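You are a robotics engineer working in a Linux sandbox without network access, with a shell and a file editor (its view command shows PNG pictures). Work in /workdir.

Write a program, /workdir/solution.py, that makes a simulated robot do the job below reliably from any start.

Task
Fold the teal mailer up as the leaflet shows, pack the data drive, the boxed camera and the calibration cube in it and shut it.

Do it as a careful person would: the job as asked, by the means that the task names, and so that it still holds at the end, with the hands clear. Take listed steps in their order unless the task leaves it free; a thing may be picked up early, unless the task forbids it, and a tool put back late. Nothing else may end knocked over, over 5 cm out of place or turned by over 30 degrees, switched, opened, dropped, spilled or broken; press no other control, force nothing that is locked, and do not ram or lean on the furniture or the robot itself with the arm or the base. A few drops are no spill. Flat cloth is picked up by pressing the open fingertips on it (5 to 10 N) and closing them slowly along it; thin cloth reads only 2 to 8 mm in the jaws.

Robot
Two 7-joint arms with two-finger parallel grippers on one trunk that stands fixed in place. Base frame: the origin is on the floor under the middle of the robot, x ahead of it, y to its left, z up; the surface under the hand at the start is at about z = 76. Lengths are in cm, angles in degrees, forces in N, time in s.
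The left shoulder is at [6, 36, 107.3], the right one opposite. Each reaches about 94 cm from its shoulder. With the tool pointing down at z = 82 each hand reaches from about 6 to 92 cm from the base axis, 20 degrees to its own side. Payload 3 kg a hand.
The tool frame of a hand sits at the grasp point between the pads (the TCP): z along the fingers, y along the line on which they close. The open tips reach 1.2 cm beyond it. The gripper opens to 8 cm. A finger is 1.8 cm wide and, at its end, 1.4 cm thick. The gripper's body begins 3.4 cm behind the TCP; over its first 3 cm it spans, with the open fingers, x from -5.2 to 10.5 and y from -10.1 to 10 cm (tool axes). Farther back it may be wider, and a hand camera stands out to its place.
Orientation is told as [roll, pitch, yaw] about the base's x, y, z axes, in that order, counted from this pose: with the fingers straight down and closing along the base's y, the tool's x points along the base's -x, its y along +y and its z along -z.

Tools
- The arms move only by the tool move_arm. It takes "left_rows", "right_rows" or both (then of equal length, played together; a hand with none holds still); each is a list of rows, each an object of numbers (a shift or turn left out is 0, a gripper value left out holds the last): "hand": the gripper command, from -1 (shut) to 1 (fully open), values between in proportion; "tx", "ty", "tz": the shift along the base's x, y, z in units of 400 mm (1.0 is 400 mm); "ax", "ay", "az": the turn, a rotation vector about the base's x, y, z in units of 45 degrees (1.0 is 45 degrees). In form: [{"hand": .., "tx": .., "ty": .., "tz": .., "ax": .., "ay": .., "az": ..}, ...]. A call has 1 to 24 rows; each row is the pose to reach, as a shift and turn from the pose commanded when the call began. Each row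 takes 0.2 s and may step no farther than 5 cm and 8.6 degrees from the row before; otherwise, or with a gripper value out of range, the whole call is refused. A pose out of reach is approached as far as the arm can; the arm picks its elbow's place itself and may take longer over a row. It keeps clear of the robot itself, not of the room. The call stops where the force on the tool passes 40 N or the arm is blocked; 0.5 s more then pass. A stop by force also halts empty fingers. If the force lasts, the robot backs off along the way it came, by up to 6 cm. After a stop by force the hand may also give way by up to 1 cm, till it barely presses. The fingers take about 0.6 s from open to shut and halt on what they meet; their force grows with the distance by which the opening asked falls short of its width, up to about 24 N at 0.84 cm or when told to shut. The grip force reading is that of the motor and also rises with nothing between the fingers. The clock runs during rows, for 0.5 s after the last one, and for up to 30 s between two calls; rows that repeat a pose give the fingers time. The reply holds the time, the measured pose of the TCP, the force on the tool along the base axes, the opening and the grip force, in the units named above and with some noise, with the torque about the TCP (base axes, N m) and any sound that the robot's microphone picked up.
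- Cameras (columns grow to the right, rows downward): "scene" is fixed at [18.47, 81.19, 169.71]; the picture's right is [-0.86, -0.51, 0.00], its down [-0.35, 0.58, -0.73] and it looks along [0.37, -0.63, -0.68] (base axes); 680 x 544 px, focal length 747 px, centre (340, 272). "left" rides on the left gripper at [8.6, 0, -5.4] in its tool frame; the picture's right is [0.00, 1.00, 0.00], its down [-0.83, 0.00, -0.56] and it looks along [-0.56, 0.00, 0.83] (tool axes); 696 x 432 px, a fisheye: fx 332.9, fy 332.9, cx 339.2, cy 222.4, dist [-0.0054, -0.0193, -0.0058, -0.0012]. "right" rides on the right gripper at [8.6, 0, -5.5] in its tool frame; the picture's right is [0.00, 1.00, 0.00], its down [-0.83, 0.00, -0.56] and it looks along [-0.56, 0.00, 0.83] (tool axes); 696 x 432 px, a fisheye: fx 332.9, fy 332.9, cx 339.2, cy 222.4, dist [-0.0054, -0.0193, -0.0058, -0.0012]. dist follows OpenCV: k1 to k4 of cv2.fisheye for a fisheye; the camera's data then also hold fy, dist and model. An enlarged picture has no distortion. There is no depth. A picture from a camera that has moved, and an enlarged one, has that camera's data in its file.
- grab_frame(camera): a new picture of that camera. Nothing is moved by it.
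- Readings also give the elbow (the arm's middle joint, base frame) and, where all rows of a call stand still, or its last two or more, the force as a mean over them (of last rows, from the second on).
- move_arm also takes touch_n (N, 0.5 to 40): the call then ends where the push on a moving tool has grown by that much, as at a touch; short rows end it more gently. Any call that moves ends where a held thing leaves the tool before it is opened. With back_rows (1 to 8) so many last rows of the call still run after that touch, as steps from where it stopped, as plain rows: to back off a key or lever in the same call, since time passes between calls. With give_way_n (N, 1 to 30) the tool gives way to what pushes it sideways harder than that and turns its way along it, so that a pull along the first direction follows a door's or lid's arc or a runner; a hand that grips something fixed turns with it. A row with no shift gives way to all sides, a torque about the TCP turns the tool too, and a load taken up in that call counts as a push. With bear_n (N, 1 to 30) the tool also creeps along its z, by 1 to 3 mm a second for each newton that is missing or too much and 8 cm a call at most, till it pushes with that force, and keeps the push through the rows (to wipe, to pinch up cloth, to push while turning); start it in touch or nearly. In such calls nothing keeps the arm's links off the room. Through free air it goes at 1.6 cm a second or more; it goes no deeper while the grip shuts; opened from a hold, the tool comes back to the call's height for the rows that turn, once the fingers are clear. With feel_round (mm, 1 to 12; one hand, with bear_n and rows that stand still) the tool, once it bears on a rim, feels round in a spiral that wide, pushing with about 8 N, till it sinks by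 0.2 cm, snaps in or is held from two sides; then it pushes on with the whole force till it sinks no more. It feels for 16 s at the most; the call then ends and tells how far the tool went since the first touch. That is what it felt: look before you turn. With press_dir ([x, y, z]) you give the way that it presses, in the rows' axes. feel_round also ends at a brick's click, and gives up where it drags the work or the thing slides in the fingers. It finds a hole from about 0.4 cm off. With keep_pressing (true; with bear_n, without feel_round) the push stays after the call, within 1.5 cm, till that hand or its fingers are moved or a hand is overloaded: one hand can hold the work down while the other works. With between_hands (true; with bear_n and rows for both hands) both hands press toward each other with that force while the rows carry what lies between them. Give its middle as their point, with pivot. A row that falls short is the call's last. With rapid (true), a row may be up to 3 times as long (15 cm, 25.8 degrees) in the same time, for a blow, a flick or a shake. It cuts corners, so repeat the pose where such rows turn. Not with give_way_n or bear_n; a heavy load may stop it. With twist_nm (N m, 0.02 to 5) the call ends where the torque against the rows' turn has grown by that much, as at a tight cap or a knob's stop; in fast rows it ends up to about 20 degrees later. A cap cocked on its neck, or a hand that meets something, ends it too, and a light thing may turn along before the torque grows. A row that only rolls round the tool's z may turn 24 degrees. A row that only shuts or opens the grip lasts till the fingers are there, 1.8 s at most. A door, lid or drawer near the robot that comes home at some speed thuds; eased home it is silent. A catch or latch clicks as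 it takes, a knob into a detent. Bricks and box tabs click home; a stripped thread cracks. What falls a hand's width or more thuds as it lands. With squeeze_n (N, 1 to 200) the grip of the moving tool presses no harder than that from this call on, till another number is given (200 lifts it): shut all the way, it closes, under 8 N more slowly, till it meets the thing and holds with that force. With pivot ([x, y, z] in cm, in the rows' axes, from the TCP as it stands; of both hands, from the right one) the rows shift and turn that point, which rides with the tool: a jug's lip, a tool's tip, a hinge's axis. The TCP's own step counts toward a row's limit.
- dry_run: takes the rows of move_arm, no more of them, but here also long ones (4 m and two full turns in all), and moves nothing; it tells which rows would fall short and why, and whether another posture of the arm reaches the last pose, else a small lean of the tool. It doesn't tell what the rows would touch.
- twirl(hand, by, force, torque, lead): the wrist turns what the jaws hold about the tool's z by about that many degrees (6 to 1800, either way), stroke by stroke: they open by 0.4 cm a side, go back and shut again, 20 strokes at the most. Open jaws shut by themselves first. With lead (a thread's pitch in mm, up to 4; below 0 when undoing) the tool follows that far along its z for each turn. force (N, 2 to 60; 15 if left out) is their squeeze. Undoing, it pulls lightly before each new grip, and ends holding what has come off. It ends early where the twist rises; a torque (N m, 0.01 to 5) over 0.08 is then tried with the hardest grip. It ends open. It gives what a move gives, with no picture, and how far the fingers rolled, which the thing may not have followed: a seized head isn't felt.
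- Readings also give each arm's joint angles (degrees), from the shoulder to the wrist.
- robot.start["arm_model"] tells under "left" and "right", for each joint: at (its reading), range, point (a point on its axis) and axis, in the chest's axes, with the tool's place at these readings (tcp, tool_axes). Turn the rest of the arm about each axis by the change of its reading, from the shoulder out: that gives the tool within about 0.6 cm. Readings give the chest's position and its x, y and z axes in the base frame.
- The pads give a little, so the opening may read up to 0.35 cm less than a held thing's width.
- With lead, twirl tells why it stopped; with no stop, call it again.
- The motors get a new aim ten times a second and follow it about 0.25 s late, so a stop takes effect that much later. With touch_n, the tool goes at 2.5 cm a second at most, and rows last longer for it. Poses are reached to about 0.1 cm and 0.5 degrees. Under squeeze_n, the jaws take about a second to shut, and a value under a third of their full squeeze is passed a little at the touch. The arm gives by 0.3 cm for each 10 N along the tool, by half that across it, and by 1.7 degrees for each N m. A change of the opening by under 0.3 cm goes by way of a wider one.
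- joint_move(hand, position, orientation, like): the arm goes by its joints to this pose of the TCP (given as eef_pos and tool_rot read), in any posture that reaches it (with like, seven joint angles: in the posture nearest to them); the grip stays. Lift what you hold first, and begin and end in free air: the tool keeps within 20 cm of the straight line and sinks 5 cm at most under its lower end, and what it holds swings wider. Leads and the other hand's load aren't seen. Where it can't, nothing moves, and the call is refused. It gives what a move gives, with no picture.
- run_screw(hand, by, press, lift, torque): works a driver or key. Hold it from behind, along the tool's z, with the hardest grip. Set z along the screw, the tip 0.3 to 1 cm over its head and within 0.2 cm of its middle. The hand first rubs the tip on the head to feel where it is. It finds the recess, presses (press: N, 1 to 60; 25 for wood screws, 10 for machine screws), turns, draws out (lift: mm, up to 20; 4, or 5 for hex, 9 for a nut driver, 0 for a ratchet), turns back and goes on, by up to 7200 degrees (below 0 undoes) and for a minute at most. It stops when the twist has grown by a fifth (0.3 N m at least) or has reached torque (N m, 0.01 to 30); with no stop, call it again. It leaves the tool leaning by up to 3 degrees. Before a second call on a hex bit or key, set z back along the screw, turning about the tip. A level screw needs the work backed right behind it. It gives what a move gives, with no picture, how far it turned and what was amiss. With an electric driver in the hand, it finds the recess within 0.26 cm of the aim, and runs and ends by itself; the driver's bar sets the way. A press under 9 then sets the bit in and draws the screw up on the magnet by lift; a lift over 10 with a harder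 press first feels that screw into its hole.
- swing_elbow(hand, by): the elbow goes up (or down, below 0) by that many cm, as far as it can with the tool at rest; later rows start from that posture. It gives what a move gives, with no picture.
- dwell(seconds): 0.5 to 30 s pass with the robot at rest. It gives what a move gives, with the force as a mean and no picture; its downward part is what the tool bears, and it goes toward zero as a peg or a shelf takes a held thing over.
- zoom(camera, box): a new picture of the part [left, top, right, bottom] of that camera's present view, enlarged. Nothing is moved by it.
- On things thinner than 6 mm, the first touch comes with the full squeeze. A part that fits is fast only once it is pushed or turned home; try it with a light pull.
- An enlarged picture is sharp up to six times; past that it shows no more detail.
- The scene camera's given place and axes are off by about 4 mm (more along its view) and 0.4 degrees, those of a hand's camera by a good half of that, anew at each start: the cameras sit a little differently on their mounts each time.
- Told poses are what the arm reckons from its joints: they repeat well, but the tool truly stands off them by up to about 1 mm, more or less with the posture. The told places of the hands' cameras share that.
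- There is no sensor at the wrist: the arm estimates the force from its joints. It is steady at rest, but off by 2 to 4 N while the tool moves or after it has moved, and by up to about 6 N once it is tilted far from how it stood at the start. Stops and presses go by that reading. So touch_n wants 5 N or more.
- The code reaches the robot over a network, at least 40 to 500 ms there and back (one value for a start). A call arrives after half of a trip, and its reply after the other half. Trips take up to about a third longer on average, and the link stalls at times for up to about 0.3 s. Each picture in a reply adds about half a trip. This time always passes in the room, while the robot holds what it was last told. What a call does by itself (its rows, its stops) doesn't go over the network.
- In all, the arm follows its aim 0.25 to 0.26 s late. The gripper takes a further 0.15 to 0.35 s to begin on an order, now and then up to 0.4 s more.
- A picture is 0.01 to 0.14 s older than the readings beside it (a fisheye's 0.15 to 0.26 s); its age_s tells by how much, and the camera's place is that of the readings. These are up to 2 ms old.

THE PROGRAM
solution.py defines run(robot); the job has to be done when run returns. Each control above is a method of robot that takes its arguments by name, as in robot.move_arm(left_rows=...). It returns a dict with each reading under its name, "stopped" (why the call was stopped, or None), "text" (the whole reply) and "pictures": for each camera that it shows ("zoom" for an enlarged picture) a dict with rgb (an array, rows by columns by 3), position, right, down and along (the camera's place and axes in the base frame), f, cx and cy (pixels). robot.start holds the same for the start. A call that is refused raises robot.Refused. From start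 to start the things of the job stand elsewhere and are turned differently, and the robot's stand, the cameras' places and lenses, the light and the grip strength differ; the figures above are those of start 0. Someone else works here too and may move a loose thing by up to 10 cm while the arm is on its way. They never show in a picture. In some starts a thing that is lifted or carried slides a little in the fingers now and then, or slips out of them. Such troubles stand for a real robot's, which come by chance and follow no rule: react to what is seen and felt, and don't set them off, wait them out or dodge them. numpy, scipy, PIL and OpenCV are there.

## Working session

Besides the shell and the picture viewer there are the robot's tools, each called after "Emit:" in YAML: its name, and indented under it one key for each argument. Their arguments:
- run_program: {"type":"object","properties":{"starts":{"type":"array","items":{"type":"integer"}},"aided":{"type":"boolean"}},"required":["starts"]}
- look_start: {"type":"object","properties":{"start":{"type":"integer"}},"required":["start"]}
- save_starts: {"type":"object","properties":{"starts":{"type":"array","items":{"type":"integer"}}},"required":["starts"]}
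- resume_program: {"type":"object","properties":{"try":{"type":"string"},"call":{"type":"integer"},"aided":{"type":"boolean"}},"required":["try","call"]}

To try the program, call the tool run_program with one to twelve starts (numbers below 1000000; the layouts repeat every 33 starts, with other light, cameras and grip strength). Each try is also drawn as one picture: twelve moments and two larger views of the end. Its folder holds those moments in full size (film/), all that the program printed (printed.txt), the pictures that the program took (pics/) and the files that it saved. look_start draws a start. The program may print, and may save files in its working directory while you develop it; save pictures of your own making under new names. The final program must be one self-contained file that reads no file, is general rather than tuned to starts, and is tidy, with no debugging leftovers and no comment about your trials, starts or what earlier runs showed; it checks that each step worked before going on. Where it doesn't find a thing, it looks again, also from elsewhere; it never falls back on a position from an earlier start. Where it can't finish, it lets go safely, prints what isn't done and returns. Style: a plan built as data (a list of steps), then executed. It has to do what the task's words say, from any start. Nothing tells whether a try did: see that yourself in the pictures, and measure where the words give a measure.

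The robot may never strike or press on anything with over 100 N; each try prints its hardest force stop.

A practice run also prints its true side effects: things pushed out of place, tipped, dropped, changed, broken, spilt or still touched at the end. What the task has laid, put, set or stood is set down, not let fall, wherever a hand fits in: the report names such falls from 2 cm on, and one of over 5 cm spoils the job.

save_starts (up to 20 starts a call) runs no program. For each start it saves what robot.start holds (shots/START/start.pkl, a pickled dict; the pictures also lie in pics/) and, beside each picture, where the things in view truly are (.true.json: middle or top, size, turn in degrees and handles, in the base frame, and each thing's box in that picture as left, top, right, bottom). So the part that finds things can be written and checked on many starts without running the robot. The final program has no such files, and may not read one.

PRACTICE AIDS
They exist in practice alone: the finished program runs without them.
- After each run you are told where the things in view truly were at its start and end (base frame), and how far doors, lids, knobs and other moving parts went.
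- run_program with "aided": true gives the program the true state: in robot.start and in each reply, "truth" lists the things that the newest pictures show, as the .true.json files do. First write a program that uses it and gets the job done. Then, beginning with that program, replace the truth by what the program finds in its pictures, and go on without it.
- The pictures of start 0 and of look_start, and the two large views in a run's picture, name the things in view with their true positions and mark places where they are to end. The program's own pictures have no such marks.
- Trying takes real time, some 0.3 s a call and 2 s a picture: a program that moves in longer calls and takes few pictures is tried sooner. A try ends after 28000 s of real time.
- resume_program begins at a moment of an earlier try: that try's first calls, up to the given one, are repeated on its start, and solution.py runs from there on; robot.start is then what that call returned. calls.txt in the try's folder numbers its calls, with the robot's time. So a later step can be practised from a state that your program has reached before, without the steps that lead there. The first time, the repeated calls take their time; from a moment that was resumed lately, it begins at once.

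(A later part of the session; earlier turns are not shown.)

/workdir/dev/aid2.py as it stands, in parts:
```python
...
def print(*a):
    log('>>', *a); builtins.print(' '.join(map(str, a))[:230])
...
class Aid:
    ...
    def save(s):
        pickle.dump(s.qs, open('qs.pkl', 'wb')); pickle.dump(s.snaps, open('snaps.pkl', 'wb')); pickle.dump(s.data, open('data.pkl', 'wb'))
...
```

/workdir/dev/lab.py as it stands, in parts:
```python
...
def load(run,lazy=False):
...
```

```bash
cd /workdir/runs; ls 087_start283/pics | tr '\n' ' '; echo; ls 087_start283/film; sed -n 100,260p 087_start283/calls.txt | awk '{printf "%s:%s:%s ", $1,$2,substr($4,1,4)}'; echo; echo; ls 087_start285/pics | tr '\n' ' '; echo; sed -n 100,330p 087_start285/calls.txt | awk '{printf "%s:%s:%s ", $1,$2,substr($4,1,4)}'; cat /workdir/dev/aid2.py
```

```text
000_left.json 000_left.png 000_right.json 000_right.png 000_scene.json 000_scene.png 002_left.json 002_left.png 003_right.json 003_right.png 004_scene.json 004_scene.png 008_left.json 008_left.png 013_right.json 013_right.png 017_left.json 017_left.png 018_right.json 018_right.png 023_right.json 023_right.png 066_right.json 066_right.png 077_left.json 077_left.png 087_left.json 087_left.png 100_left.json 100_left.png 105_left.json 105_left.png 106_right.json 106_right.png 110_left.json 110_left.png 122_right.json 122_right.png 131_right.json 131_right.png 136_left.json 136_left.png 137_right.json 137_right.png 141_right.json 141_right.png 152_left.json 152_left.png 161_left.json 161_left.png 164_left.json 164_left.png 170_left.json 170_left.png 171_right.json 171_right.png 174_right.json 174_right.png 200_left.json 200_left.png 201_right.json 201_right.png 204_left.json 204_left.png 225_left.json 225_left.png 226_right.json 226_right.png 231_left.json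 231_left.png 256_left.json 256_left.png 257_right.json 257_right.png 261_right.json 261_right.png 264_right.json 264_right.png 268_right.json 268_right.png 272_right.json 272_right.png 275_left.json 275_left.png 277_right.json 277_right.png 285_left.json 285_left.png 286_right.json 286_right.png 289_right.json 289_right.png 293_right.json 293_right.png 298_right.json 298_right.png 302_right.json 302_right.png 305_left.json 305_left.png 307_right.json 307_right.png 318_left.json 318_left.png 319_right.json 319_right.png 322_right.json 322_right.png 326_right.json 326_right.png 330_right.json 330_right.png 335_right.json 335_right.png 338_left.json 338_left.png 340_right.json 340_right.png 347_left.json 347_left.png 348_right.json 348_right.png 352_right.json 352_right.png 366_left.json 366_left.png 367_right.json 367_right.png 371_left.json 371_left.png 385_left.json 385_left.png 386_right.json 386_right.png 389_left.json 389_left.png 404_right.json 404_right.png 419_left.json 419_left.png 420_right.json 420_right.png 
00_0s.png
01_20s.png
02_60s.png
03_92s.png
04_115s.png
05_171s.png
06_224s.png
07_321s.png
08_402s.png
09_501s.png
10_692s.png
11_744s.png
100:232.9:dwel 101:237.9:move 102:240.0:move 103:240.1:grab 104:241.8:move 105:242.8:move 106:244.3:move 107:246.5:move 108:246.5:grab 109:246.6:grab 110:249.8:move 111:250.8:move 112:250.8:grab 113:252.2:move 114:253.8:move 115:255.0:move 116:258.6:move 117:264.0:move 118:266.9:move 119:272.4:dwel 120:277.6:move 121:279.7:move 122:279.8:grab 123:284.9:move 124:290.4:move 125:293.6:move 126:299.1:dwel 127:304.8:move 128:307.0:move 129:307.0:grab 130:313.1:move 131:314.8:move 132:314.9:grab 133:316.5:move 134:317.5:move 135:319.0:move 136:321.2:move 137:321.2:grab 138:321.3:grab 139:326.6:move 140:328.3:move 141:328.4:grab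 142:330.3:move 143:331.4:move 144:334.5:move 145:336.1:move 146:337.6:move 147:341.6:move 148:343.5:move 149:347.1:move 150:352.2:move 151:353.4:move 152:354.9:move 153:356.1:move 154:357.9:move 155:360.0:move 156:362.1:move 157:363.0:move 158:363.8:move 159:364.7:move 160:365.9:move 161:366.8:move 162:367.8:move 163:370.7:move 164:372.8:move 165:372.9:grab 166:372.9:grab 167:377.6:move 168:378.6:move 169:378.6:grab 170:380.0:move 171:381.2:move 172:384.3:move 173:385.8:move 174:387.4:move 175:391.3:move 176:393.3:move 177:396.8:move 178:402.5:move 179:403.2:move 180:404.1:move 181:405.7:move 182:407.1:move 183:408.6:move 184:409.8:move 185:411.1:move 186:412.6:move 187:416.0:move 188:416.0:grab 189:416.1:grab 190:419.2:join 191:422.9:move 192:424.6:move 193:424.7:grab 194:426.1:move 195:427.8:move 196:431.0:move 197:432.5:move 198:434.0:move 199:438.0:move 200:439.9:move 201:443.5:move 202:449.4:move 203:450.1:move 204:451.0:move 205:452.3:move 206:454.0:move 207:456.2:move 208:457.9:move 209:458.8:move 210:459.6:move 211:460.5:move 212:461.6:move 213:462.6:move 214:463.5:move 215:466.5:move 216:468.6:move 217:468.8:grab 218:468.9:grab 219:473.3:move 220:476.7:move 221:476.7:grab 222:479.7:move 223:481.5:move 224:481.6:grab 225:484.2:move 226:486.2:move 227:487.8:move 228:487.9:grab 229:489.1:move 230:491.5:move 231:492.4:move 232:492.4:grab 233:496.1:move 234:497.1:move 235:497.1:grab 236:498.2:move 237:498.2:grab 238:500.6:move 239:503.5:move 240:504.5:move 241:506.0:move 242:507.4:move 243:510.7:move 244:510.8:grab 245:510.9:grab 246:515.2:move 247:518.5:move 248:518.6:grab 249:521.0:move 250:522.5:join 251:524.2:move 252:524.2:grab 253:529.2:move 254:531.2:move 255:532.8:move 256:532.9:grab 257:534.1:move 258:536.2:move 259:537.2:move 260:537.2:grab 

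000_left.json 000_left.png 000_right.json 000_right.png 000_scene.json 000_scene.png 002_left.json 002_left.png 003_right.json 003_right.png 004_scene.json 004_scene.png 008_left.json 008_left.png 014_right.json 014_right.png 018_left.json 018_left.png 019_right.json 019_right.png 024_left.json 024_left.png 035_left.json 035_left.png 036_right.json 036_right.png 041_left.json 041_left.png 052_left.json 052_left.png 053_right.json 053_right.png 058_left.json 058_left.png 098_left.json 098_left.png 108_right.json 108_right.png 114_left.json 114_left.png 115_right.json 115_right.png 119_right.json 119_right.png 131_left.json 131_left.png 142_left.json 142_left.png 148_left.json 148_left.png 149_right.json 149_right.png 152_left.json 152_left.png 165_right.json 165_right.png 174_right.json 174_right.png 179_left.json 179_left.png 180_right.json 180_right.png 183_right.json 183_right.png 195_left.json 195_left.png 203_left.json 203_left.png 206_left.json 206_left.png 212_left.json 212_left.png 213_right.json 213_right.png 217_right.json 217_right.png 243_left.json 243_left.png 244_right.json 244_right.png 247_left.json 247_left.png 269_left.json 269_left.png 270_right.json 270_right.png 273_left.json 273_left.png 299_left.json 299_left.png 300_right.json 300_right.png 303_right.json 303_right.png 306_right.json 306_right.png 310_right.json 310_right.png 314_right.json 314_right.png 318_left.json 318_left.png 320_right.json 320_right.png 327_left.json 327_left.png 328_right.json 328_right.png 332_left.json 332_left.png 345_left.json 345_left.png 346_right.json 346_right.png 349_right.json 349_right.png 352_right.json 352_right.png 356_right.json 356_right.png 361_right.json 361_right.png 364_left.json 364_left.png 366_right.json 366_right.png 376_left.json 376_left.png 377_right.json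 377_right.png 381_right.json 381_right.png 384_right.json 384_right.png 388_right.json 388_right.png 392_right.json 392_right.png 395_left.json 395_left.png 397_right.json 397_right.png 404_left.json 404_left.png 405_right.json 405_right.png 410_right.json 410_right.png 423_left.json 423_left.png 424_right.json 424_right.png 428_left.json 428_left.png 442_left.json 442_left.png 443_right.json 443_right.png 446_left.json 446_left.png 461_right.json 461_right.png 469_right.json 469_right.png 488_left.json 488_left.png 489_right.json 489_right.png 
100:194.7:move 101:196.1:move 102:204.6:dwel 103:208.8:move 104:211.1:move 105:211.2:grab 106:214.8:move 107:220.1:move 108:225.5:move 109:227.3:move 110:235.8:dwel 111:241.2:move 112:245.5:move 113:247.3:move 114:247.3:grab 115:249.0:move 116:250.0:move 117:251.6:move 118:253.8:move 119:253.8:grab 120:254.0:grab 121:257.4:move 122:258.4:move 123:258.5:grab 124:259.9:move 125:261.5:move 126:262.7:move 127:264.1:join 128:267.7:move 129:273.0:move 130:276.1:move 131:281.7:dwel 132:287.9:move 133:290.0:move 134:290.1:grab 135:295.4:move 136:300.7:move 137:303.9:move 138:309.4:dwel 139:314.6:move 140:316.7:move 141:316.8:grab 142:318.6:move 143:319.7:move 144:321.3:move 145:323.5:move 146:323.5:grab 147:323.6:grab 148:327.0:move 149:328.0:move 150:328.1:grab 151:330.2:move 152:331.9:move 153:333.1:move 154:336.8:move 155:342.9:move 156:345.9:move 157:351.4:dwel 158:356.7:move 159:358.9:move 160:359.0:grab 161:364.2:move 162:369.6:move 163:372.7:move 164:378.3:dwel 165:383.3:move 166:385.4:move 167:385.5:grab 168:391.5:move 169:393.3:move 170:393.4:grab 171:395.1:move 172:396.2:move 173:397.8:move 174:399.9:move 175:400.0:grab 176:400.1:grab 177:403.2:join 178:406.3:move 179:407.3:move 180:407.4:grab 181:409.2:move 182:410.4:move 183:413.5:move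 184:415.9:move 185:417.5:move 186:421.5:move 187:423.4:move 188:427.0:move 189:432.2:move 190:432.9:move 191:434.1:move 192:435.4:move 193:437.1:move 194:439.3:move 195:440.9:move 196:441.9:move 197:442.7:move 198:443.6:move 199:444.8:move 200:445.7:move 201:446.7:move 202:449.7:move 203:451.8:move 204:451.9:grab 205:452.0:grab 206:456.9:move 207:457.9:move 208:458.0:grab 209:459.6:move 210:460.7:move 211:462.1:join 212:465.1:move 213:466.7:move 214:468.2:move 215:472.2:move 216:474.3:move 217:477.9:move 218:483.1:move 219:483.8:move 220:485.0:move 221:486.6:move 222:488.0:move 223:489.6:move 224:490.7:move 225:492.1:move 226:493.7:move 227:497.0:move 228:497.1:grab 229:497.2:grab 230:502.8:move 231:503.8:move 232:503.8:grab 233:506.0:move 234:507.2:move 235:510.3:move 236:511.9:move 237:513.4:move 238:517.4:move 239:520.1:move 240:523.7:move 241:529.2:move 242:530.0:move 243:531.7:move 244:532.9:move 245:534.7:move 246:536.9:move 247:539.0:move 248:540.0:move 249:540.7:move 250:541.7:move 251:542.9:move 252:543.8:move 253:544.8:move 254:547.7:move 255:549.9:move 256:550.0:grab 257:550.1:grab 258:555.3:move 259:558.6:move 260:558.7:grab 261:561.7:move 262:563.7:move 263:563.8:grab 264:567.8:move 265:569.8:move 266:571.5:move 267:571.5:grab 268:572.6:move 269:574.8:move 270:575.8:move 271:575.8:grab 272:579.8:move 273:580.9:move 274:581.0:grab 275:582.1:move 276:582.1:grab 277:584.9:move 278:587.9:move 279:589.2:move 280:590.9:move 281:592.5:move 282:596.6:move 283:596.6:grab 284:596.8:grab 285:601.1:move 286:604.5:move 287:605.4:move 288:605.5:grab 289:606.7:move 290:607.9:move 291:608.6:move 292:609.4:move 293:610.9:move 294:611.7:move 295:613.0:move 296:614.0:move 297:615.0:move 298:617.7:move 299:620.6:move 300:620.7:grab 301:620.8:grab 302:625.0:move 303:628.4:move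 304:628.5:grab 305:631.4:move 306:633.3:move 307:633.3:grab 308:637.5:move 309:639.4:move 310:641.1:move 311:641.2:grab 312:642.3:move 313:644.9:move 314:645.8:move 315:645.9:grab 316:650.6:move 317:651.6:move 318:651.6:grab 319:652.7:move 320:652.7:grab 321:656.0:move 322:658.9:move 323:660.7:move 324:662.9:move 325:663.8:move 326:665.0:move 327:666.8:move 328:669.1:move 329:672.5:move 330:672.5:grab 

# DEV SHIM
import pickle, builtins, traceback
np.set_printoptions(precision=2, suppress=True, linewidth=190)
LOG = open('log.txt', 'w')
def log(*a): builtins.print(*a, file=LOG, flush=True)
def print(*a):
    log('>>', *a); builtins.print(' '.join(map(str, a))[:230])
TN = {'front': 'front wall', 'back': 'back wall', 'lid': 'lid', 'tuck': 'tuck'}
for _s in (1, -1):
    for _k, _n in (('front ear', 'front ear'), ('back ear', 'back ear'), ('wing', 'lid wing'), ('outer', 'outer wall'), ('top', 'wall top'), ('inner', 'inner wall')):
        TN[_k, _s] = NAME[_s] + ' ' + _n
SHORT = {k: (k[0].upper() if isinstance(k, str) else 'LR'[k[1] < 0] + ''.join(w[0] for w in k[0].split())) for k in TN}
SHORT['lid'] = 'Lid'
PIV = {'front ear': -8.62, 'back ear': 8.62, 'wing': 16.78}
class Aid:
    def __init__(s): s.T = {}; s.ang = {}; s.seen = {}; s.frame = np.eye(4); s.n = 0; s.data = []; s.snaps = []; s.qs = []; s.job = None; s.step = ''
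    def take(s, r):
        if 'truth' not in r: return
        s.seen = {t['name']: t for t in r['truth']}; s.T.update(s.seen)
        for k, n in TN.items():
            for t in r['truth']:
                if t['name'] == 'teal mailer ' + n or (k == 'tuck' and 'tuck' in t['name']): s.ang[k] = t.get('now', 0); s.seen[k] = t
        s.fit()
    def fit(s):
        if 'teal mailer' not in s.seen: return s.frame
        m = s.T['teal mailer']; P = unfold(s.ang); a = []; b = []
        for k, (par, pt, ax, _) in PANELS.items():
            if k in s.seen and (par == 'base' or par in s.seen and abs(s.ang.get(par, 0)) < 0.3 and abs(P[par][2, 2] - 1) < 1e-4 and s.seen[k]['pivot'][2] < 76.5):
                a.append((PIV.get(k[0], pt[0]), pt[1])); b.append(s.seen[k]['pivot'][:2])
        yaw = m['yaw'] + 90; c = vec(*m['centre'][:2])
        if len(a) >= 2 and not m.get('tilt'):
            a = np.array(a); b = np.array(b); da = a - a.mean(0); db = b - b.mean(0)
            yaw = math.degrees(math.atan2((da[:, 0] * db[:, 1] - da[:, 1] * db[:, 0]).sum(), (da * db).sum()))
            c = np.mean(b, 0) - rz(yaw)[:2, :2] @ np.mean(a, 0)
        s.frame = shift(*c, 76.0) @ rz(yaw)
        return s.frame
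    def angles(s, ang=None):
        ang = s.ang if ang is None else ang
        return ' '.join(f"{SHORT[k]}{'=' if k in s.seen or ang is not s.ang else '?'}{ang[k]:.0f}" for k in TN if abs(ang.get(k, 0)) > 2.4)
    def item(s, item):
        t = s.T.get(item.name)
        return None if t is None else shift(*t['centre'][:2], t['centre'][2] - item.size[2] / 2) @ rz(t['yaw'])
    def call(s, name, kw, r):
        s.n += 1; s.take(r); j = s.job
        if 'left_eef_pos' not in r or j is None or j.frame is None: return
        j.arms.reading = r; G = j.frame
        fr = [f.name for f in traceback.extract_stack() if f.name in vars(Folding) or f.name in vars(Packing) or f.name in vars(Job) or f.name in ('press', 'look', 'unhold', 'let_go', 'survey', 'slide')]
        out = f"#{s.n} {r['time']:.0f}s {fr[-1] if fr else ''} {name[:5] if name != 'move_arm' else ''}"
        for h in NAME:
            if NAME[h] + '_rows' in kw or kw.get('hand') == NAME[h] or j.holder == h:
                out += f" {'LR'[h<0]}{apply(inv(G), j.arms.pose(h)[:3,3]).round(1)} F{(G[:3,:3].T@j.arms.force(h)).round(0)} g{j.arms.width(h):.2f} q6:{j.arms.joints(h)[5]:.0f}"
        (ca, ra), (cb, rb) = (j.arms.links[h].balls(j.arms.joints(h)) for h in NAME); cl = (np.linalg.norm(ca[:, None] - cb, axis=2) - ra[:, None] - rb).min()
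        if cl < 9: out += f" cl{cl:.1f}"
        if 'reach' in r['text']: out += f" q{j.arms.joints(1).round()}{j.arms.joints(-1).round()}"
        d = inv(G) @ s.frame; out += f" | {s.angles()} | d{d[0,3]:.2f},{d[1,3]:.2f},{heading(d):.1f}"
        if s.T.get('teal mailer', {}).get('tilt'): out += f" tilt{s.T['teal mailer']['tilt']}"
        if fr and fr[-1] in ('pack', 'pick', 'seat', 'put_back', 'lower'):
            for it in (DRIVE, CAMERA, CUBE):
                if it.name in s.seen and np.linalg.norm((s.item(it) - j.arms.pose(RIGHT))[:3, 3]) < 4.5:
                    out += f" inhand{apply(inv(j.arms.pose(RIGHT)), s.T[it.name]['centre'])} t{s.T[it.name].get('tilt')}"
        if r.get('stopped'): out += ' STOP ' + r['stopped'][:110]
        for l in r['text'].split('\n'):
            if l.startswith('heard') or 'reach' in l: out += ' ' + l[:200]
        log(out.replace('. ', ' ').replace('.]', ']').replace('[ ', '[').replace('  ', ' '))
        s.qs.append((s.n, j.arms.joints(1), j.arms.joints(-1), 'other arm' in r['text']))
        s.snaps.append((str(s.n), s.frame, dict(s.ang), {h: (j.arms.pose(h), j.arms.width(h)) for h in NAME}, {k: v for k, v in s.T.items() if 'foot_top_z' in v}))
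    def save(s):
        pickle.dump(s.qs, open('qs.pkl', 'wb')); pickle.dump(s.snaps, open('snaps.pkl', 'wb')); pickle.dump(s.data, open('data.pkl', 'wb'))
AID = Aid()
class Spy:
    def __init__(s, robot): s.r = robot; s.start = robot.start; s.Refused = robot.Refused; AID.take(robot.start)
    def __getattr__(s, name):
        def f(**kw):
            r = getattr(s.r, name)(**kw); AID.call(name, kw, r); return r
        return f
RealEyes = Eyes
_align = Print.align
def align(*a):
    r = _align(*a); SCORES.append(r); return r
SCORES = []; Print.align = align
class Eyes(RealEyes):
    def grab(s, side=None):
        v = RealEyes.grab(s, side); j = AID.job
        fr = [f.name for f in traceback.extract_stack()][-3:-1]
        v.record = dict(n=AID.n, step=AID.step, by=fr, side=side, camera={k: x for k, x in v.picture.items() if k != 'rgb'}, balls=s.arms.balls(), mount=s.errors.get(side), hinges=v.hinges, frame=AID.frame, ang=dict(AID.ang),
                        seen=[k for k in AID.seen], things={k: t for k, t in AID.T.items() if 'foot_top_z' in t}, belief=(j.frame, dict(j.bend)), tools={h: s.arms.pose(h) for h in NAME})
        AID.data.append(v.record)
        return v
    def measure(s, views, frame, bend, creases):
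        for v in views: v.record.update(frame=AID.frame, ang=dict(AID.ang), creases=creases)
        if TRUTH: return AID.frame, {**bend, **AID.ang}
        st = RealEyes.measure(s, views, frame, bend, creases)
        if st is None: log('>> MEASURE FAILED')
        return st
    def confirms(s, view, frame, bend):
        ok = RealEyes.confirms(view, frame, bend); d = np.linalg.norm((AID.frame - frame)[:2, 3])
        if ok != (d < 1): log('>> CONFIRMS', ok, 'at', d)
        return d < 1 if TRUTH else ok
    def find_anyhow(s, view, item, near, reach, *a):
        p = RealEyes.find_anyhow(s, view, item, near, reach, *a); s.score = max(x[0] for x in SCORES[-12:]); return s.report(p, item, reach)
    def find(s, view, item, near, reach):
        p = RealEyes.find(s, view, item, near, reach); s.score = max(x[0] for x in SCORES[-4:]); return s.report(p, item, reach)
    def report(s, p, item, reach):
        T = AID.item(item)
        if p is not None and T is not None:
            d = inv(T) @ p; log('   find', item.name, reach, round(s.score, 2), d[:3, 3], round(wrap(heading(d), 180), 1), 'pitch', round(-p[2, 0] * 57), AID.T[item.name].get('tilt'))
            if np.linalg.norm(d[:2, 3]) > 0.6: log('>> FOUND OFF', item.name, reach, s.score, d[:3, 3])
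        else: log('   find', item.name, reach, round(s.score, 2), p is not None)
        return p
    def gripped(s, view, item, pose):
        ok = RealEyes.gripped(view, item, pose); log('   gripped', ok, round(SCORES[-1][0], 2), (SCORES[-1][1] - pose)[:3, 3]); return ok
    def held(s, view, face, pose):
        p = RealEyes.held(view, face, pose); s.score = SCORES[-1][0]
        if p is not None:
            d = inv(pose) @ p; log('>> slid' if np.linalg.norm(d[:3, 3]) > .4 else '   held', round(s.score, 2), d[:3, 3], rotvec(np.eye(4), d))
        else: log('>> HELD LOST', s.score)
        return p
real_run, real_carry, real_init = run, carry_out, Bench.__init__
def init(s, robot): real_init(s, robot); AID.job = s
Bench.__init__ = init
RESUME = None
STATES = {}
def plain(k): return k.name if isinstance(k, Item) else k
def carry_out(job, step, refused):
    global RESUME
    if RESUME:
        if step.text != RESUME['step']: return True
        R, RESUME = RESUME, None
        job.frame, job.bend, job.place, job.holder, job.resting, job.clicks_before = R['job']
        job.things = {it: R['things'][it.name] for it in (DRIVE, CAMERA, CUBE) if it.name in R['things']}
        job.map = TableMap.__new__(TableMap); job.map.__dict__.update(R['map'])
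        job.eyes.__dict__.update(R['eyes']); job.arms.aim, job.arms.gap, job.arms.clicks = R['arms']
        AID.T, AID.ang, AID.frame, AID.n = R['aid']; job.arms.reading = {**R['reading'], **job.arms.reading}
    if job.map is not None:
        import copy
        STATES[step.text] = copy.deepcopy(dict(step=step.text, job=(job.frame, job.bend, job.place, job.holder, job.resting, job.clicks_before), things={k.name: v for k, v in job.things.items()},
            map={k: v.astype(np.float16).astype(np.float32) for k, v in vars(job.map).items()}, eyes={k: v for k, v in vars(job.eyes).items() if k not in ('robot', 'arms')}, arms=(job.arms.aim, job.arms.gap, job.arms.clicks), aid=(AID.T, AID.ang, AID.frame, AID.n),
            reading={k: v for k, v in job.arms.reading.items() if k not in ('pictures', 'truth')}))
        pickle.dump(STATES, open('states.pkl', 'wb'))
    AID.step = step.text; log('=====', step.text); ok = real_carry(job, step, refused); AID.save()
    if job.frame is not None:
        d = inv(AID.frame) @ job.frame
        log('----', ok, 'at', AID.frame[:2, 3], round(heading(AID.frame), 1), f'err {d[0,3]:.2f},{d[1,3]:.2f},{heading(d):.1f}', 'true', AID.angles(), '|| est', AID.angles(job.bend), [(it.name[-4:], apply(inv(AID.frame), AID.item(it)[:3, 3]).round(1).tolist(), round(heading(inv(AID.frame) @ AID.item(it)))) for it in (DRIVE, CAMERA, CUBE) if job.things and AID.item(it) is not None])
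    return ok
def run(robot):
    try: real_run(Spy(robot))
    finally: AID.save()
```

```bash
cd /workdir/runs; python - <<'E'
from PIL import Image, ImageDraw
L=[('087_start283',['200_left','201_right','204_left','225_left','226_right','231_left']),('087_start285',['243_left','244_right','247_left','269_left','270_right','273_left'])]
S=Image.new('RGB',(1560,4*323))
k=0
for r,ns in L:
    for n in ns:
        im=Image.open(f'{r}/pics/{n}.png').convert('RGB').resize((520,323)); ImageDraw.Draw(im).text((3,3),r[-3:]+' '+n,fill='red'); S.paste(im,(520*(k%3),323*(k//3))); k+=1
S.save('/tmp/m.png')
E
ls 086_start232; grep -n "right side wall" -A45 086_start232/log.txt | cut -c1-230 | head -70
```

```text
calls.txt
data.pkl
film
film.png
log.txt
pics
printed.txt
qs.pkl
snaps.pkl
solution.py
states.pkl
1:===== fold the right side wall over and lock it
2-#169 417s side_wall L[-6.4 6.6 13.8] F[-1 1 -0] g4.00 q6:66 R[ 0.5 -27.1 23 ] F[-1 1 0] g7.96 q6:74 | F=88 B=86 Lfe=90 Lbe=90 Lo=90 Lt=82 Li=98 Rfe=92 Rbe?90 Ro?7 | d-0.08,0.17,-0.2
3-#170 418s side_wall L[-6.4 6.6 13.8] F[-1 2 0] g4.00 q6:66 | F=88 B=86 Lfe=90 Lbe=90 Lo=90 Lt=82 Li=98 Rfe=92 Rbe?90 Ro?7 | d-0.08,0.17,-0.2
4-#172 420s side_wall L[-5.8 6.6 4.5] F[-1 0 1] g4.00 q6:62 | F=88 B=86 Lfe=90 Lbe=90 Lo=90 Lt=82 Li=98 Rfe=92 Rbe=89 Ro?7 | d-0.08,0.17,-0.2
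5-#173 422s side_wall L[-5.8 6.6 4.5] F[-2 1 2] g0.27 q6:62 | F=88 B=86 Lfe=90 Lbe=90 Lo=90 Lt=82 Li=98 Rfe=92 Rbe=89 Ro?7 | d-0.08,0.17,-0.2
6-#174 425s side_wall R[-0.1 -28.4 14.9] F[0 1 -1] g5.17 q6:48 | F=88 B=86 Lfe=90 Lbe=90 Lo=90 Lt=82 Li=98 Rfe=92 Rbe?89 Ro?7 | d-0.09,0.14,-0.5
7-#175 427s side_wall L[-5.8 8.3 5.2] F[-3 2 2] g0.29 q6:50 | F=88 B=85 Lfe=90 Lbe=90 Lo=90 Lt=82 Li=98 Rfe=92 Rbe?89 Ro?7 | d0.00,1.77,-0.2
8-#176 429s side_wall R[ 0 -23.6  8.9] F[2 -0 -0] g5.17 q6:36 | F=88 B=85 Lfe=90 Lbe=90 Lo=90 Lt=82 Li=98 Rfe?92 Rbe?89 Ro?7 | d0.02,1.74,0.0
9-#177 433s side_wall L[-5.7 6.7 5 ] F[-3 6 18] g0.27 q6:58 R[-0 -20.1  8.7] F[-1 -0 0] g5.17 q6:44 | F=88 B?85 Lfe=90 Lbe=90 Lo=90 Lt=82 Li=98 Rfe?92 Rbe=89 Ro=5 | d0.13,0.22,-0.1
10-#178 435s side_wall R[-0 -13.4 11.2] F[1 -1 -0] g5.17 q6:64 cl8.7 | F=88 B?85 Lfe=90 Lbe=90 Lo=90 Lt=82 Li=98 Rfe=92 Rbe=89 Ro=5 | d0.13,0.22,-0.1
11-#179 439s side_wall R[-0.2 -7.3 7.1] F[2 1 1] g5.17 q6:64 cl3.0 | F=88 B?85 Lfe=90 Lbe=90 Lo=90 Lt=82 Li=98 Rfe=92 Rbe=89 Ro=5 | d0.13,0.22,-0.1
12-#180 444s side_wall R[-0.2 -8.9 3.8] F[0 1 -2] g0.94 q6:61 cl4.4 | F=88 B?85 Lfe=90 Lbe=90 Lo=90 Lt=82 Li=98 Rfe=92 Rbe=89 Ro=5 | d0.13,0.19,-0.2
13-#181 445s latch R[-0.2 -8.9 3.8] F[0 2 -2] g0.94 q6:61 cl4.4 | F=88 B?85 Lfe=90 Lbe=90 Lo=90 Lt=82 Li=98 Rfe=92 Rbe=89 Ro=5 | d0.13,0.19,-0.2
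14-#182 446s latch R[-0.2 -8.9 3.8] F[0 2 -2] g0.26 q6:61 cl4.4 | F=88 B?85 Lfe=90 Lbe=90 Lo=90 Lt=82 Li=98 Rfe=89 Rbe=89 Ro=5 | d0.13,0.19,-0.2
15-#183 448s latch R[-0.2 -8.9 3.7] F[-0 2 -2] g0.92 q6:61 cl4.4 | F=88 B?85 Lfe=90 Lbe=90 Lo=90 Lt=82 Li=98 Rfe=89 Rbe=89 Ro=5 | d0.13,0.19,-0.2
16-#184 449s latch R[-0.2 -8.9 2.7] F[1 2 -1] g0.92 q6:60 cl4.6 | F=88 B?85 Lfe=90 Lbe=90 Lo=90 Lt=82 Li=98 Rfe=89 Rbe=89 Ro=5 | d0.13,0.15,-0.2
17-#185 452s latch R[0 -8.7 1.6] F[1 1 18] g0.92 q6:59 cl4.7 | F=89 B?85 Lfe=90 Lbe=90 Lo=90 Lt=82 Li=98 Rfe=90 Rbe=89 | d0.09,0.13,0.1
18-#186 454s latch R[-0 -8.7 1.6] F[1 2 3] g3.00 q6:59 cl4.8 | F=88 B?85 Lfe=90 Lbe=90 Lo=90 Lt=82 Li=98 Rfe=90 Rbe=89 | d0.09,0.14,0.1
19-#187 455s latch R[-0.1 -9  2.7] F[1 2 -0] g3.01 q6:60 cl4.6 | F=88 B?85 Lfe=90 Lbe=90 Lo=90 Lt=82 Li=98 Rfe=90 Rbe=89 Ro=4 | d0.09,0.13,0.1
20-#188 456s latch R[-0.1 -9  2.7] F[1 1 -0] g3.01 q6:60 cl4.6 | F=88 B?85 Lfe=90 Lbe=90 Lo=90 Lt=82 Li=98 Rfe=90 Rbe=89 Ro=4 | d0.09,0.13,0.1
21-#189 457s latch R[-0 -8.9 3.9] F[1 1 -1] g3.01 q6:60 cl4.3 | F=88 B?85 Lfe=90 Lbe=90 Lo=90 Lt=82 Li=98 Rfe=90 Rbe=89 Ro=4 | d0.09,0.13,0.1
22-#190 458s latch R[-0.1 -8.9 3.9] F[1 1 -1] g0.26 q6:60 cl4.4 | F=88 B?85 Lfe=90 Lbe=90 Lo=90 Lt=82 Li=98 Rfe=89 Rbe=89 Ro=4 | d0.09,0.13,0.1
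23-#191 459s latch R[-0.1 -8.9 3.9] F[1 1 -1] g0.92 q6:60 cl4.4 | F=88 B?85 Lfe=90 Lbe=90 Lo=90 Lt=82 Li=98 Rfe=89 Rbe=89 Ro=4 | d0.09,0.13,0.1
24-#192 461s latch R[-0 -9  2.8] F[2 1 -0] g0.92 q6:59 cl4.6 | F=88 B?85 Lfe=90 Lbe=90 Lo=90 Lt=82 Li=98 Rfe=89 Rbe=89 Ro=4 | d0.09,0.13,0.1
25-#193 464s latch R[0.1 -8.8 1.6] F[0 -3 20] g0.93 q6:58 cl4.8 | F=89 B?85 Lfe=90 Lbe=90 Lo=90 Lt=82 Li=98 Rfe=90 Rbe=89 | d0.09,0.12,0.0
26-#194 466s latch R[0.1 -8.8 1.6] F[1 3 2] g2.98 q6:58 cl4.7 | F=88 B?85 Lfe=90 Lbe=90 Lo=90 Lt=82 Li=98 Rfe=90 Rbe=89 | d0.09,0.11,0.0
27-#195 467s latch R[0.2 -9  2.6] F[2 2 -1] g3.00 q6:59 cl4.5 | F=88 B?85 Lfe=90 Lbe=90 Lo=90 Lt=82 Li=98 Rfe=90 Rbe=89 Ro=4 | d0.09,0.13,0.1
28-#196 468s latch R[0.2 -8.9 2.6] F[2 2 -1] g3.00 q6:59 cl4.5 | F=88 B?85 Lfe=90 Lbe=90 Lo=90 Lt=82 Li=98 Rfe=90 Rbe=89 Ro=4 | d0.09,0.13,0.1
29-#197 468s latch R[-0.1 -9  4 ] F[1 3 -1] g3.00 q6:60 cl4.3 | F=88 B?85 Lfe=90 Lbe=90 Lo=90 Lt=82 Li=98 Rfe=90 Rbe=89 Ro=4 | d0.09,0.13,0.1
30-#198 470s latch R[-0.1 -9  4 ] F[1 2 -1] g0.26 q6:59 cl4.3 | F=88 B?85 Lfe=90 Lbe=90 Lo=90 Lt=82 Li=98 Rfe=89 Rbe=89 Ro=4 | d0.09,0.13,0.1
31-#199 471s latch R[-0.2 -9  4 ] F[1 3 -1] g0.89 q6:59 cl4.4 | F=88 B?85 Lfe=90 Lbe=90 Lo=90 Lt=82 Li=98 Rfe=89 Rbe=89 Ro=4 | d0.09,0.13,0.1
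32-#200 473s latch R[-0.2 -9  2.9] F[2 2 -1] g0.89 q6:59 cl4.6 | F=88 B?85 Lfe=90 Lbe=90 Lo=90 Lt=82 Li=98 Rfe=89 Rbe=89 Ro=4 | d0.09,0.13,0.1
33-#201 475s latch R[0.1 -8.8 1.6] F[-1 -2 19] g0.93 q6:58 cl4.8 | F=89 B?85 Lfe=90 Lbe=90 Lo=90 Lt=82 Li=98 Rfe=90 Rbe=89 | d0.09,0.12,0.0
34-#202 477s latch R[0.1 -8.8 1.6] F[1 2 2] g2.98 q6:57 cl4.7 | F=88 B?85 Lfe=90 Lbe=90 Lo=90 Lt=82 Li=98 Rfe=90 Rbe=89 | d0.09,0.11,0.0
35-#203 478s latch R[0 -9  2.7] F[1 2 -1] g2.98 q6:58 cl4.7 | F=88 B?85 Lfe=90 Lbe=90 Lo=90 Lt=82 Li=98 Rfe=89 Rbe=89 Ro=4 | d0.09,0.13,0.1
36-#204 479s latch R[0 -9  2.7] F[1 2 -2] g2.98 q6:58 cl4.6 | F=88 B?85 Lfe=90 Lbe=90 Lo=90 Lt=82 Li=98 Rfe=89 Rbe=89 Ro=4 | d0.09,0.13,0.1
37-#205 480s latch R[-0.1 -9  8.9] F[2 -1 0] g2.98 q6:62 cl4.4 | F=88 B?85 Lfe=90 Lbe=90 Lo=90 Lt=82 Li=98 Rfe=89 Rbe=89 Ro=4 | d0.09,0.13,0.1
38-#206 482s side_wall L[-5.7 6.6 5 ] F[-1 -0 1] g3.98 q6:58 cl4.4 | F=88 B?85 Lfe=90 Lbe=90 Lo=90 Lt=82 Li=98 Rfe=89 Rbe=89 Ro=4 | d0.03,0.12,-0.1
39-#207 483s side_wall L[-5.8 6.6 6.5] F[-1 1 1] g3.98 q6:59 cl4.3 | F=88 B?85 Lfe=90 Lbe=90 Lo=90 Lt=82 Li=98 Rfe=89 Rbe=89 Ro=4 | d0.03,0.12,-0.1
40-#208 485s side_wall L[-5.8 6.6 12.4] F[-2 -0 1] g3.98 q6:64 cl4.8 | F=88 B?85 Lfe=90 Lbe?90 Lo=90 Lt=82 Li=98 Rfe=89 Rbe=89 Ro=4 | d0.03,0.12,-0.1
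41-#209 488s side_wall L[-0 27.2 23.2] F[-2 1 1] g3.98 q6:83 R[ 0.7 -27.1 23.2] F[2 1 -1] g2.98 q6:70 | F?88 B?85 Lfe=90 Lbe=90 Lo=90 Lt=82 Li=98 Rfe?89 Rbe=89 Ro?4 | d0.08,0.08,-0.3
42-#210 490s look L[2.9 11.5 37.9] F[-1 1 1] g7.96 q6:88 R[ 3 -11.4 37.9] F[2 2 -1] g8.00 q6:85 | F?88 B?85 Lfe=90 Lbe=90 Lo=90 Lt=82 Li=98 Rfe=89 Rbe=89 Ro?4 | d0.08,0.08,-0.3
43-#213 497s side_wall L[-6.4 6.7 13.8] F[-2 0 1] g3.98 q6:62 R[ 0.6 -27.1 23.2] F[0 2 0] g8.00 q6:70 | F=88 B=85 Lfe=90 Lbe=90 Lo=90 Lt=82 Li=98 Rfe=89 Rbe?89 Ro?4 | d-0.02,0.10,0.1
44-#214 498s side_wall L[-6.4 6.7 13.8] F[-1 1 1] g3.98 q6:62 | F=88 B=85 Lfe=90 Lbe=90 Lo=90 Lt=82 Li=98 Rfe=89 Rbe?89 Ro?4 | d-0.02,0.10,0.1
45-#216 500s side_wall L[-5.8 6.6 4.5] F[-1 1 2] g3.98 q6:58 | F=88 B=85 Lfe=90 Lbe=90 Lo=90 Lt=82 Li=98 Rfe=89 Rbe=89 Ro?4 | d-0.02,0.10,0.1
46-#217 501s side_wall L[-5.8 6.7 4.5] F[-1 1 2] g0.26 q6:58 | F=88 B=85 Lfe=90 Lbe=90 Lo=90 Lt=82 Li=98 Rfe=89 Rbe=89 Ro?4 | d-0.04,0.03,-0.2
```

View /tmp/m.png

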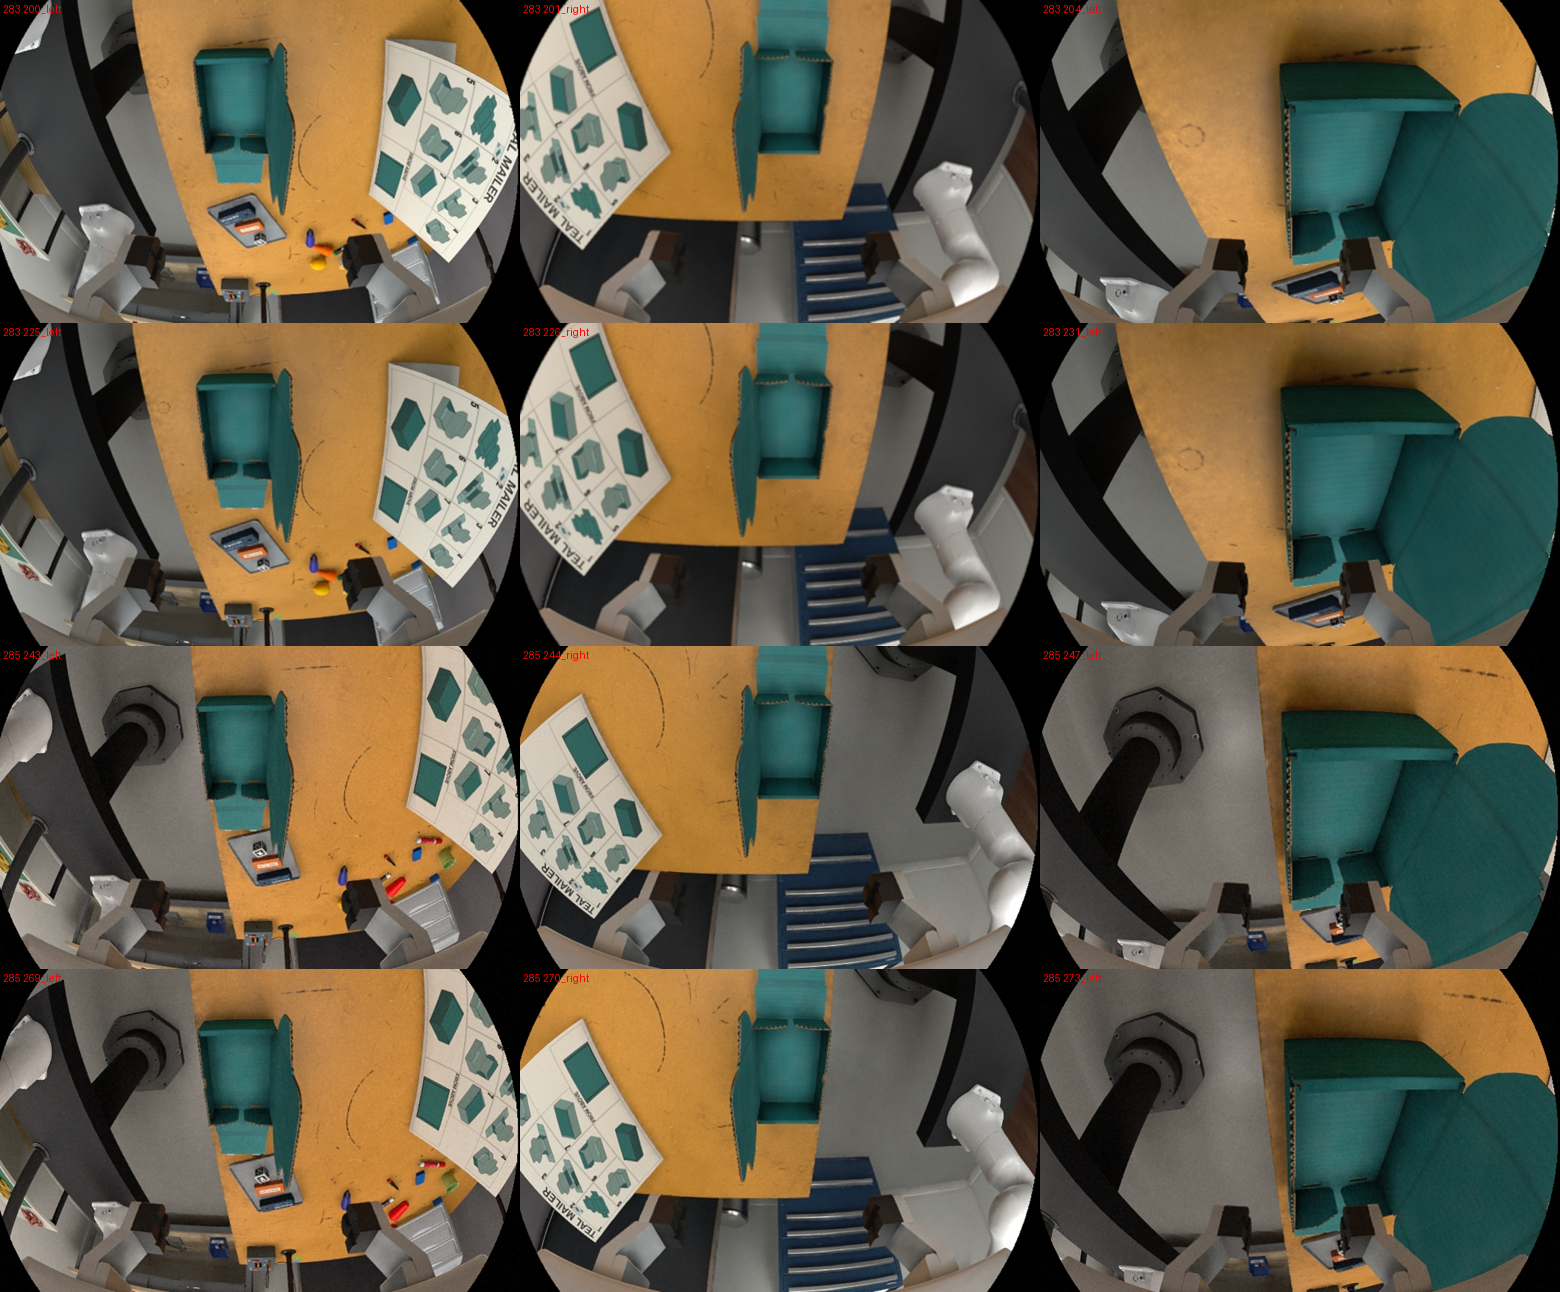

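```bash
cd /workdir/runs; python - <<'E'
import glob,json,numpy as np
for r in sorted(glob.glob('07[5-9]*')+glob.glob('08[0127]*')):
    P=sorted(glob.glob(r+'/pics/*.json')); s=''
    for p in P:
        n=p.split('/')[-1][:-5].split('_')
        if n[1]=='scene' or int(n[0])==0: continue
        z=json.load(open(p))['position'][2]
        s+=n[1][0].upper() if z>108 else n[1][0]
    print(r, s)
E
```

```text
077_start111 LRLRLRlLRllRLRrLLLRlRRLRrLLLLRrLRrLRrLRlLRlLRRrrrlrLRRrrrlrLRRrrrlrLRrLRlLRlRrLR
077_start116 LRLRLRllRLRrLLLRlRRLRrLLLLRrLRlLRRrrrlrLRRrrrlrLRRrrrlrLRrLRlLRlRLR
077_start148 LRLRLRrrLLLLRlRRLRrLLLLRrLRlLRRrrrlrLRRrrrlrLRRrrrlrLRrLRlLRlRLR
077_start151 LRLRLRrrLLLLRlRRLRrLLLLRrLRlLRRrrrlrLRRrrrlrLRRrrrlrLRrLRlLRlRLR
077_start60 LRLRLRrrLLLLRlRRLRrLLLLRrLRlLRRrrrlrLRRrrrlrLRRrrrlrLRrLRlLRlRLR
077_start88 LRLRLRrrLLLLRlRRLRrLLLLRrLRlLRRrrrlrLRRrrrLRRrrrLRRrrrLRRrrrLRRrrrLRRrrrLR
077_start99 LRLRLRrrLLLLRlRRLRrLLLLRrLRlLRRrrrlrLRRrrrlrLRRrrrlrLRrLRlLRlRLR
078_start148 LRLRLRrrLLLLRlRRLRrLLLLRrLRlLRRrrLRRrrLRRrLRRrrrLRRrrLRRrrrlrLRRrrLRRrrLRRrrLRRrrrLRRrrrrlrLRRrrLRRrrLRRrrLRRrrLRRrrrlrLRRLR
078_start151 LRLRLRrrLLLLRlRRLRrLLLLRrLRlLRRrrLRRrrrLRRrrrLRRrrrLRRrrrLRRrrrlrLRlLRRrrLRRrrLRRrrLRRrrLRRrrrlrLRRrrLRRrrLRRrrLRRrrLRRrrrlrLR
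078_start88 LRLRLRrrLLLLRlRRLRrLLLLRrLRlLRRrrLRRrrrLRRrrLRRrrLRRrrrlrLRRrrLRRrrLRRrrLRRrrLRRrrLRRrrrLRRrrLRRrrLRRrrLRRrrLRRrrLRRrrLRRrrLRRrrLRRrrLRRrrLR
078_start99 LRLRLRrrLLLLRlRRLRrLLLLRrLRlLRlLRRrrLRRrrLRRrrLRRrrrLRRrrrrrrlLRRrrrrlrLRRrrLRRrrLRRrrLRRrrLRRrrrlrLRRrrLRRrrLRRrrLRRrrLRRrrrlrLRRLR
079_start88 LRRrrLRRrrrrlrLRRrrrlrLR
080_start88 RRrrLRlLRRrrLRRrrrlrLRRrrLRRrrLRRrrLRRrrLRRrrrlrLRRrrrlrLR
081_start200 LRLRLRllRLRrLLLRlRRLRrLLLLRrLRlLRRrrrlrLRRrrrlrLRRrrrlrLRrLRlLRlRLR
081_start205 LRLRLRrrLLLLRlRRLRrLLLLRrLRlLRRrrrlrLRRrrrlrLRRrrrlrLRrLRlLRlRLR
081_start210 LRLRLRlLRllRLRrLLLRlRRLRrLLLLRrLRlLRRrrLRRrrrlrLRRRrrrlrLRRrrrlrLRrLRlLRlRrLR
081_start215 LRLRLRllRLRrLLLRlRRLRrLLLLRrLRlLRRrrrlrLRRrrrlrLRRrrrlrLRrLRlLRlRLR
081_start222 LRLRLRllRLRrLLLRlRRLRrLLLLRrLRlLRRrrrlrLRRrrrlrLRRrrrlrLRrLRlLRlRLR
081_start28 LRLRLRrrLLLLRlRRLRrLLLLRrLRlLRRrrrlrLRRrrrlrLRRrrrlrLRrLRlLRlRLR
081_start29 LRLRLRllRLRrLLLRlRRLRrLLLLRrLRlLRRrrrlrLRRrrrlrLRRrrrlrLRrLRlLRlRLR
081_start30 LRLRLRrrLLLLRlRRLRrLLLLRrLRlLRRrrrlrLRRrrrlrLRRrrrlrLRrLRlLRlRLR
081_start31 LRLRLRrrLLLLRlRRLRrLLLLRrLRlLRRrrrlrLRRrrrlrLRRrrrlrLRrLRlLRlRLR
081_start32 LRLRLRllRLRrLLLRlRRLRrLLLLRrLRlLRRrrrlrLRRrrrlrLRRrrrlrLRrLRlLRlRLR
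082_start231 LRLRLRrrLLLLRlRRLRrLLLLRrLRlLRRrrrlrLRRrrrlrLRRrrrlrLRrLRlLRlRLR
082_start232 LRLRLRrrLLLLRlRRLRrLLLLRrLRlLRlLRlLRlLRlLRRrrrlrLRRrrrlrLRRrrrlrLRrLRlLRlRLR
082_start234 LRLRLRllRLRrLLLRlRRLRrLLLLRrLRlLRRrrrlrLRRrrrrlrLRRrrrlrLRrLRlLRlRLR
082_start235 LRLRLRllRLRrLLLRlRRLRrLLLLRrLRlLRlLRRrrrlrLRRrrrlrLRRrrrlrLRrLRlLRlRLR
082_start236 LRLRLRrrLLLLRlRRLRrLLLLRrLRlLRRrrrlrLRRrrrlrLRRrrrlrLRrLRlLRlRLR
082_start237 LRLRLRrrLLLLRlRRLRrLLLLRrLRlLRRrrrlrLRRrrrlrLRRrrrlrLRrLRlLRlRLR
082_start239 LRLRLRrrLLLLRlRRLRrLLLLRrLRlLRRrrrlrLRRrrrlrLRRrrrlrLRrLRlLRlRLR
082_start240 LRLRLRllRLRrLLLRlRRLRrLLLLRrLRlLRlLRRrrrlrLRRrrrlrLRRrrrlrLRrLRlLRlRLR
082_start241 LRLRLRrrLLLLRlRRLRrLLLLRrLRlLRRrrrlrLRRrrLRRrrrlrLRRrrrlrLRrLRlLRlRLR
082_start242 LRLRLRllRLRrLLLRlRRLRrLLLLRrLRrLRlLRlLRRrrrlrLRRrrrlrLRRrrrlrLRrLRlLRlRLR
082_start244 LRLRLRllRLRrLLLRlRRLRrLLLLRrLRlLRRrrrlrLRRrrrlrLRRrrrlrLRrLRlLRlRLR
082_start245 LRLRLRrrLLLLRlRRLRrLLLLRrLRlLRRrrrlrLRRrrrlrLRRrrrlrLRrLRlLRlRLR
087_start265 LRLRLRrrLLLLRlRRLRrLLLLRrLRlLRlLRRrrrlrLRRrrrlrLRRrrrlrLRrLRlLRlRLR
087_start279 LRLRLRrrLLLLRlLRlRRLRrLLLLRrLRlLRRrrrlrLRRrrrlrLRRrrrlrLRrLRlLRlRLR
087_start280 LRLRLRrrLLLLRlRRLRrLLLLRrLRlLRRrrrlrLRRrrrlrLRRrrrlrLRrLRlLRlRLR
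087_start282 LRLRLRrrLLLLLRlRRLRrLLLLRrLRlLRlLRRrrrlrLRRrrrlrLRRrrrlrLRrLRlLRlRLR
087_start283 LRLRLRrrLLLLRlRRLRrLLLLRrLRlLRlLRRrrrlrLRRrrrlrLRRrrrlrLRrLRlLRlRLR
087_start284 LRLRLRrrLLLLRlRRLRrLLLLRrLRlLRRrrrlrLRRrrrlrLRRrrrlrLRrLRlLRlRLR
087_start285 LRLRLRlLRlLRllRLRrLLLRlRRLRrLLLLRrLRlLRlLRRrrrlrLRlLRRrrrlrLRRrrrlrLRrLRlLRlRrLR
087_start286 LRLRLRrrLLLLRlRRLRrLLLLRrLRlLRRrrrlrLRRrrrlrLRRrrrlrLRrLRlLRlRrLR
087_start287 LRLRLRrrLLLLRlRRLRrLLLLRrLRlLRRrrrlrLRRrrrlrLRRrrrlrLRrLRlLRlRLR
087_start289 LRLRLRrrLLLLRlRRLRrLLLLRrLRlLRRrrrlrLRRrrrlrLRRrrrlrLRrLRlLRlRLR
087_start290 LRLRLRrrLLLLRlRRLRrLLLLRrLRlLRRrrrlrLRRrrrlrLRRrrrlrLRrLRlLRlRLR
087_start291 LRLRLRrrLLLLRlRRLRrLLLLRrLRlLRRrrrlrLRRrrrlrLRRrrrlrLRrLRlLRlRLR
```

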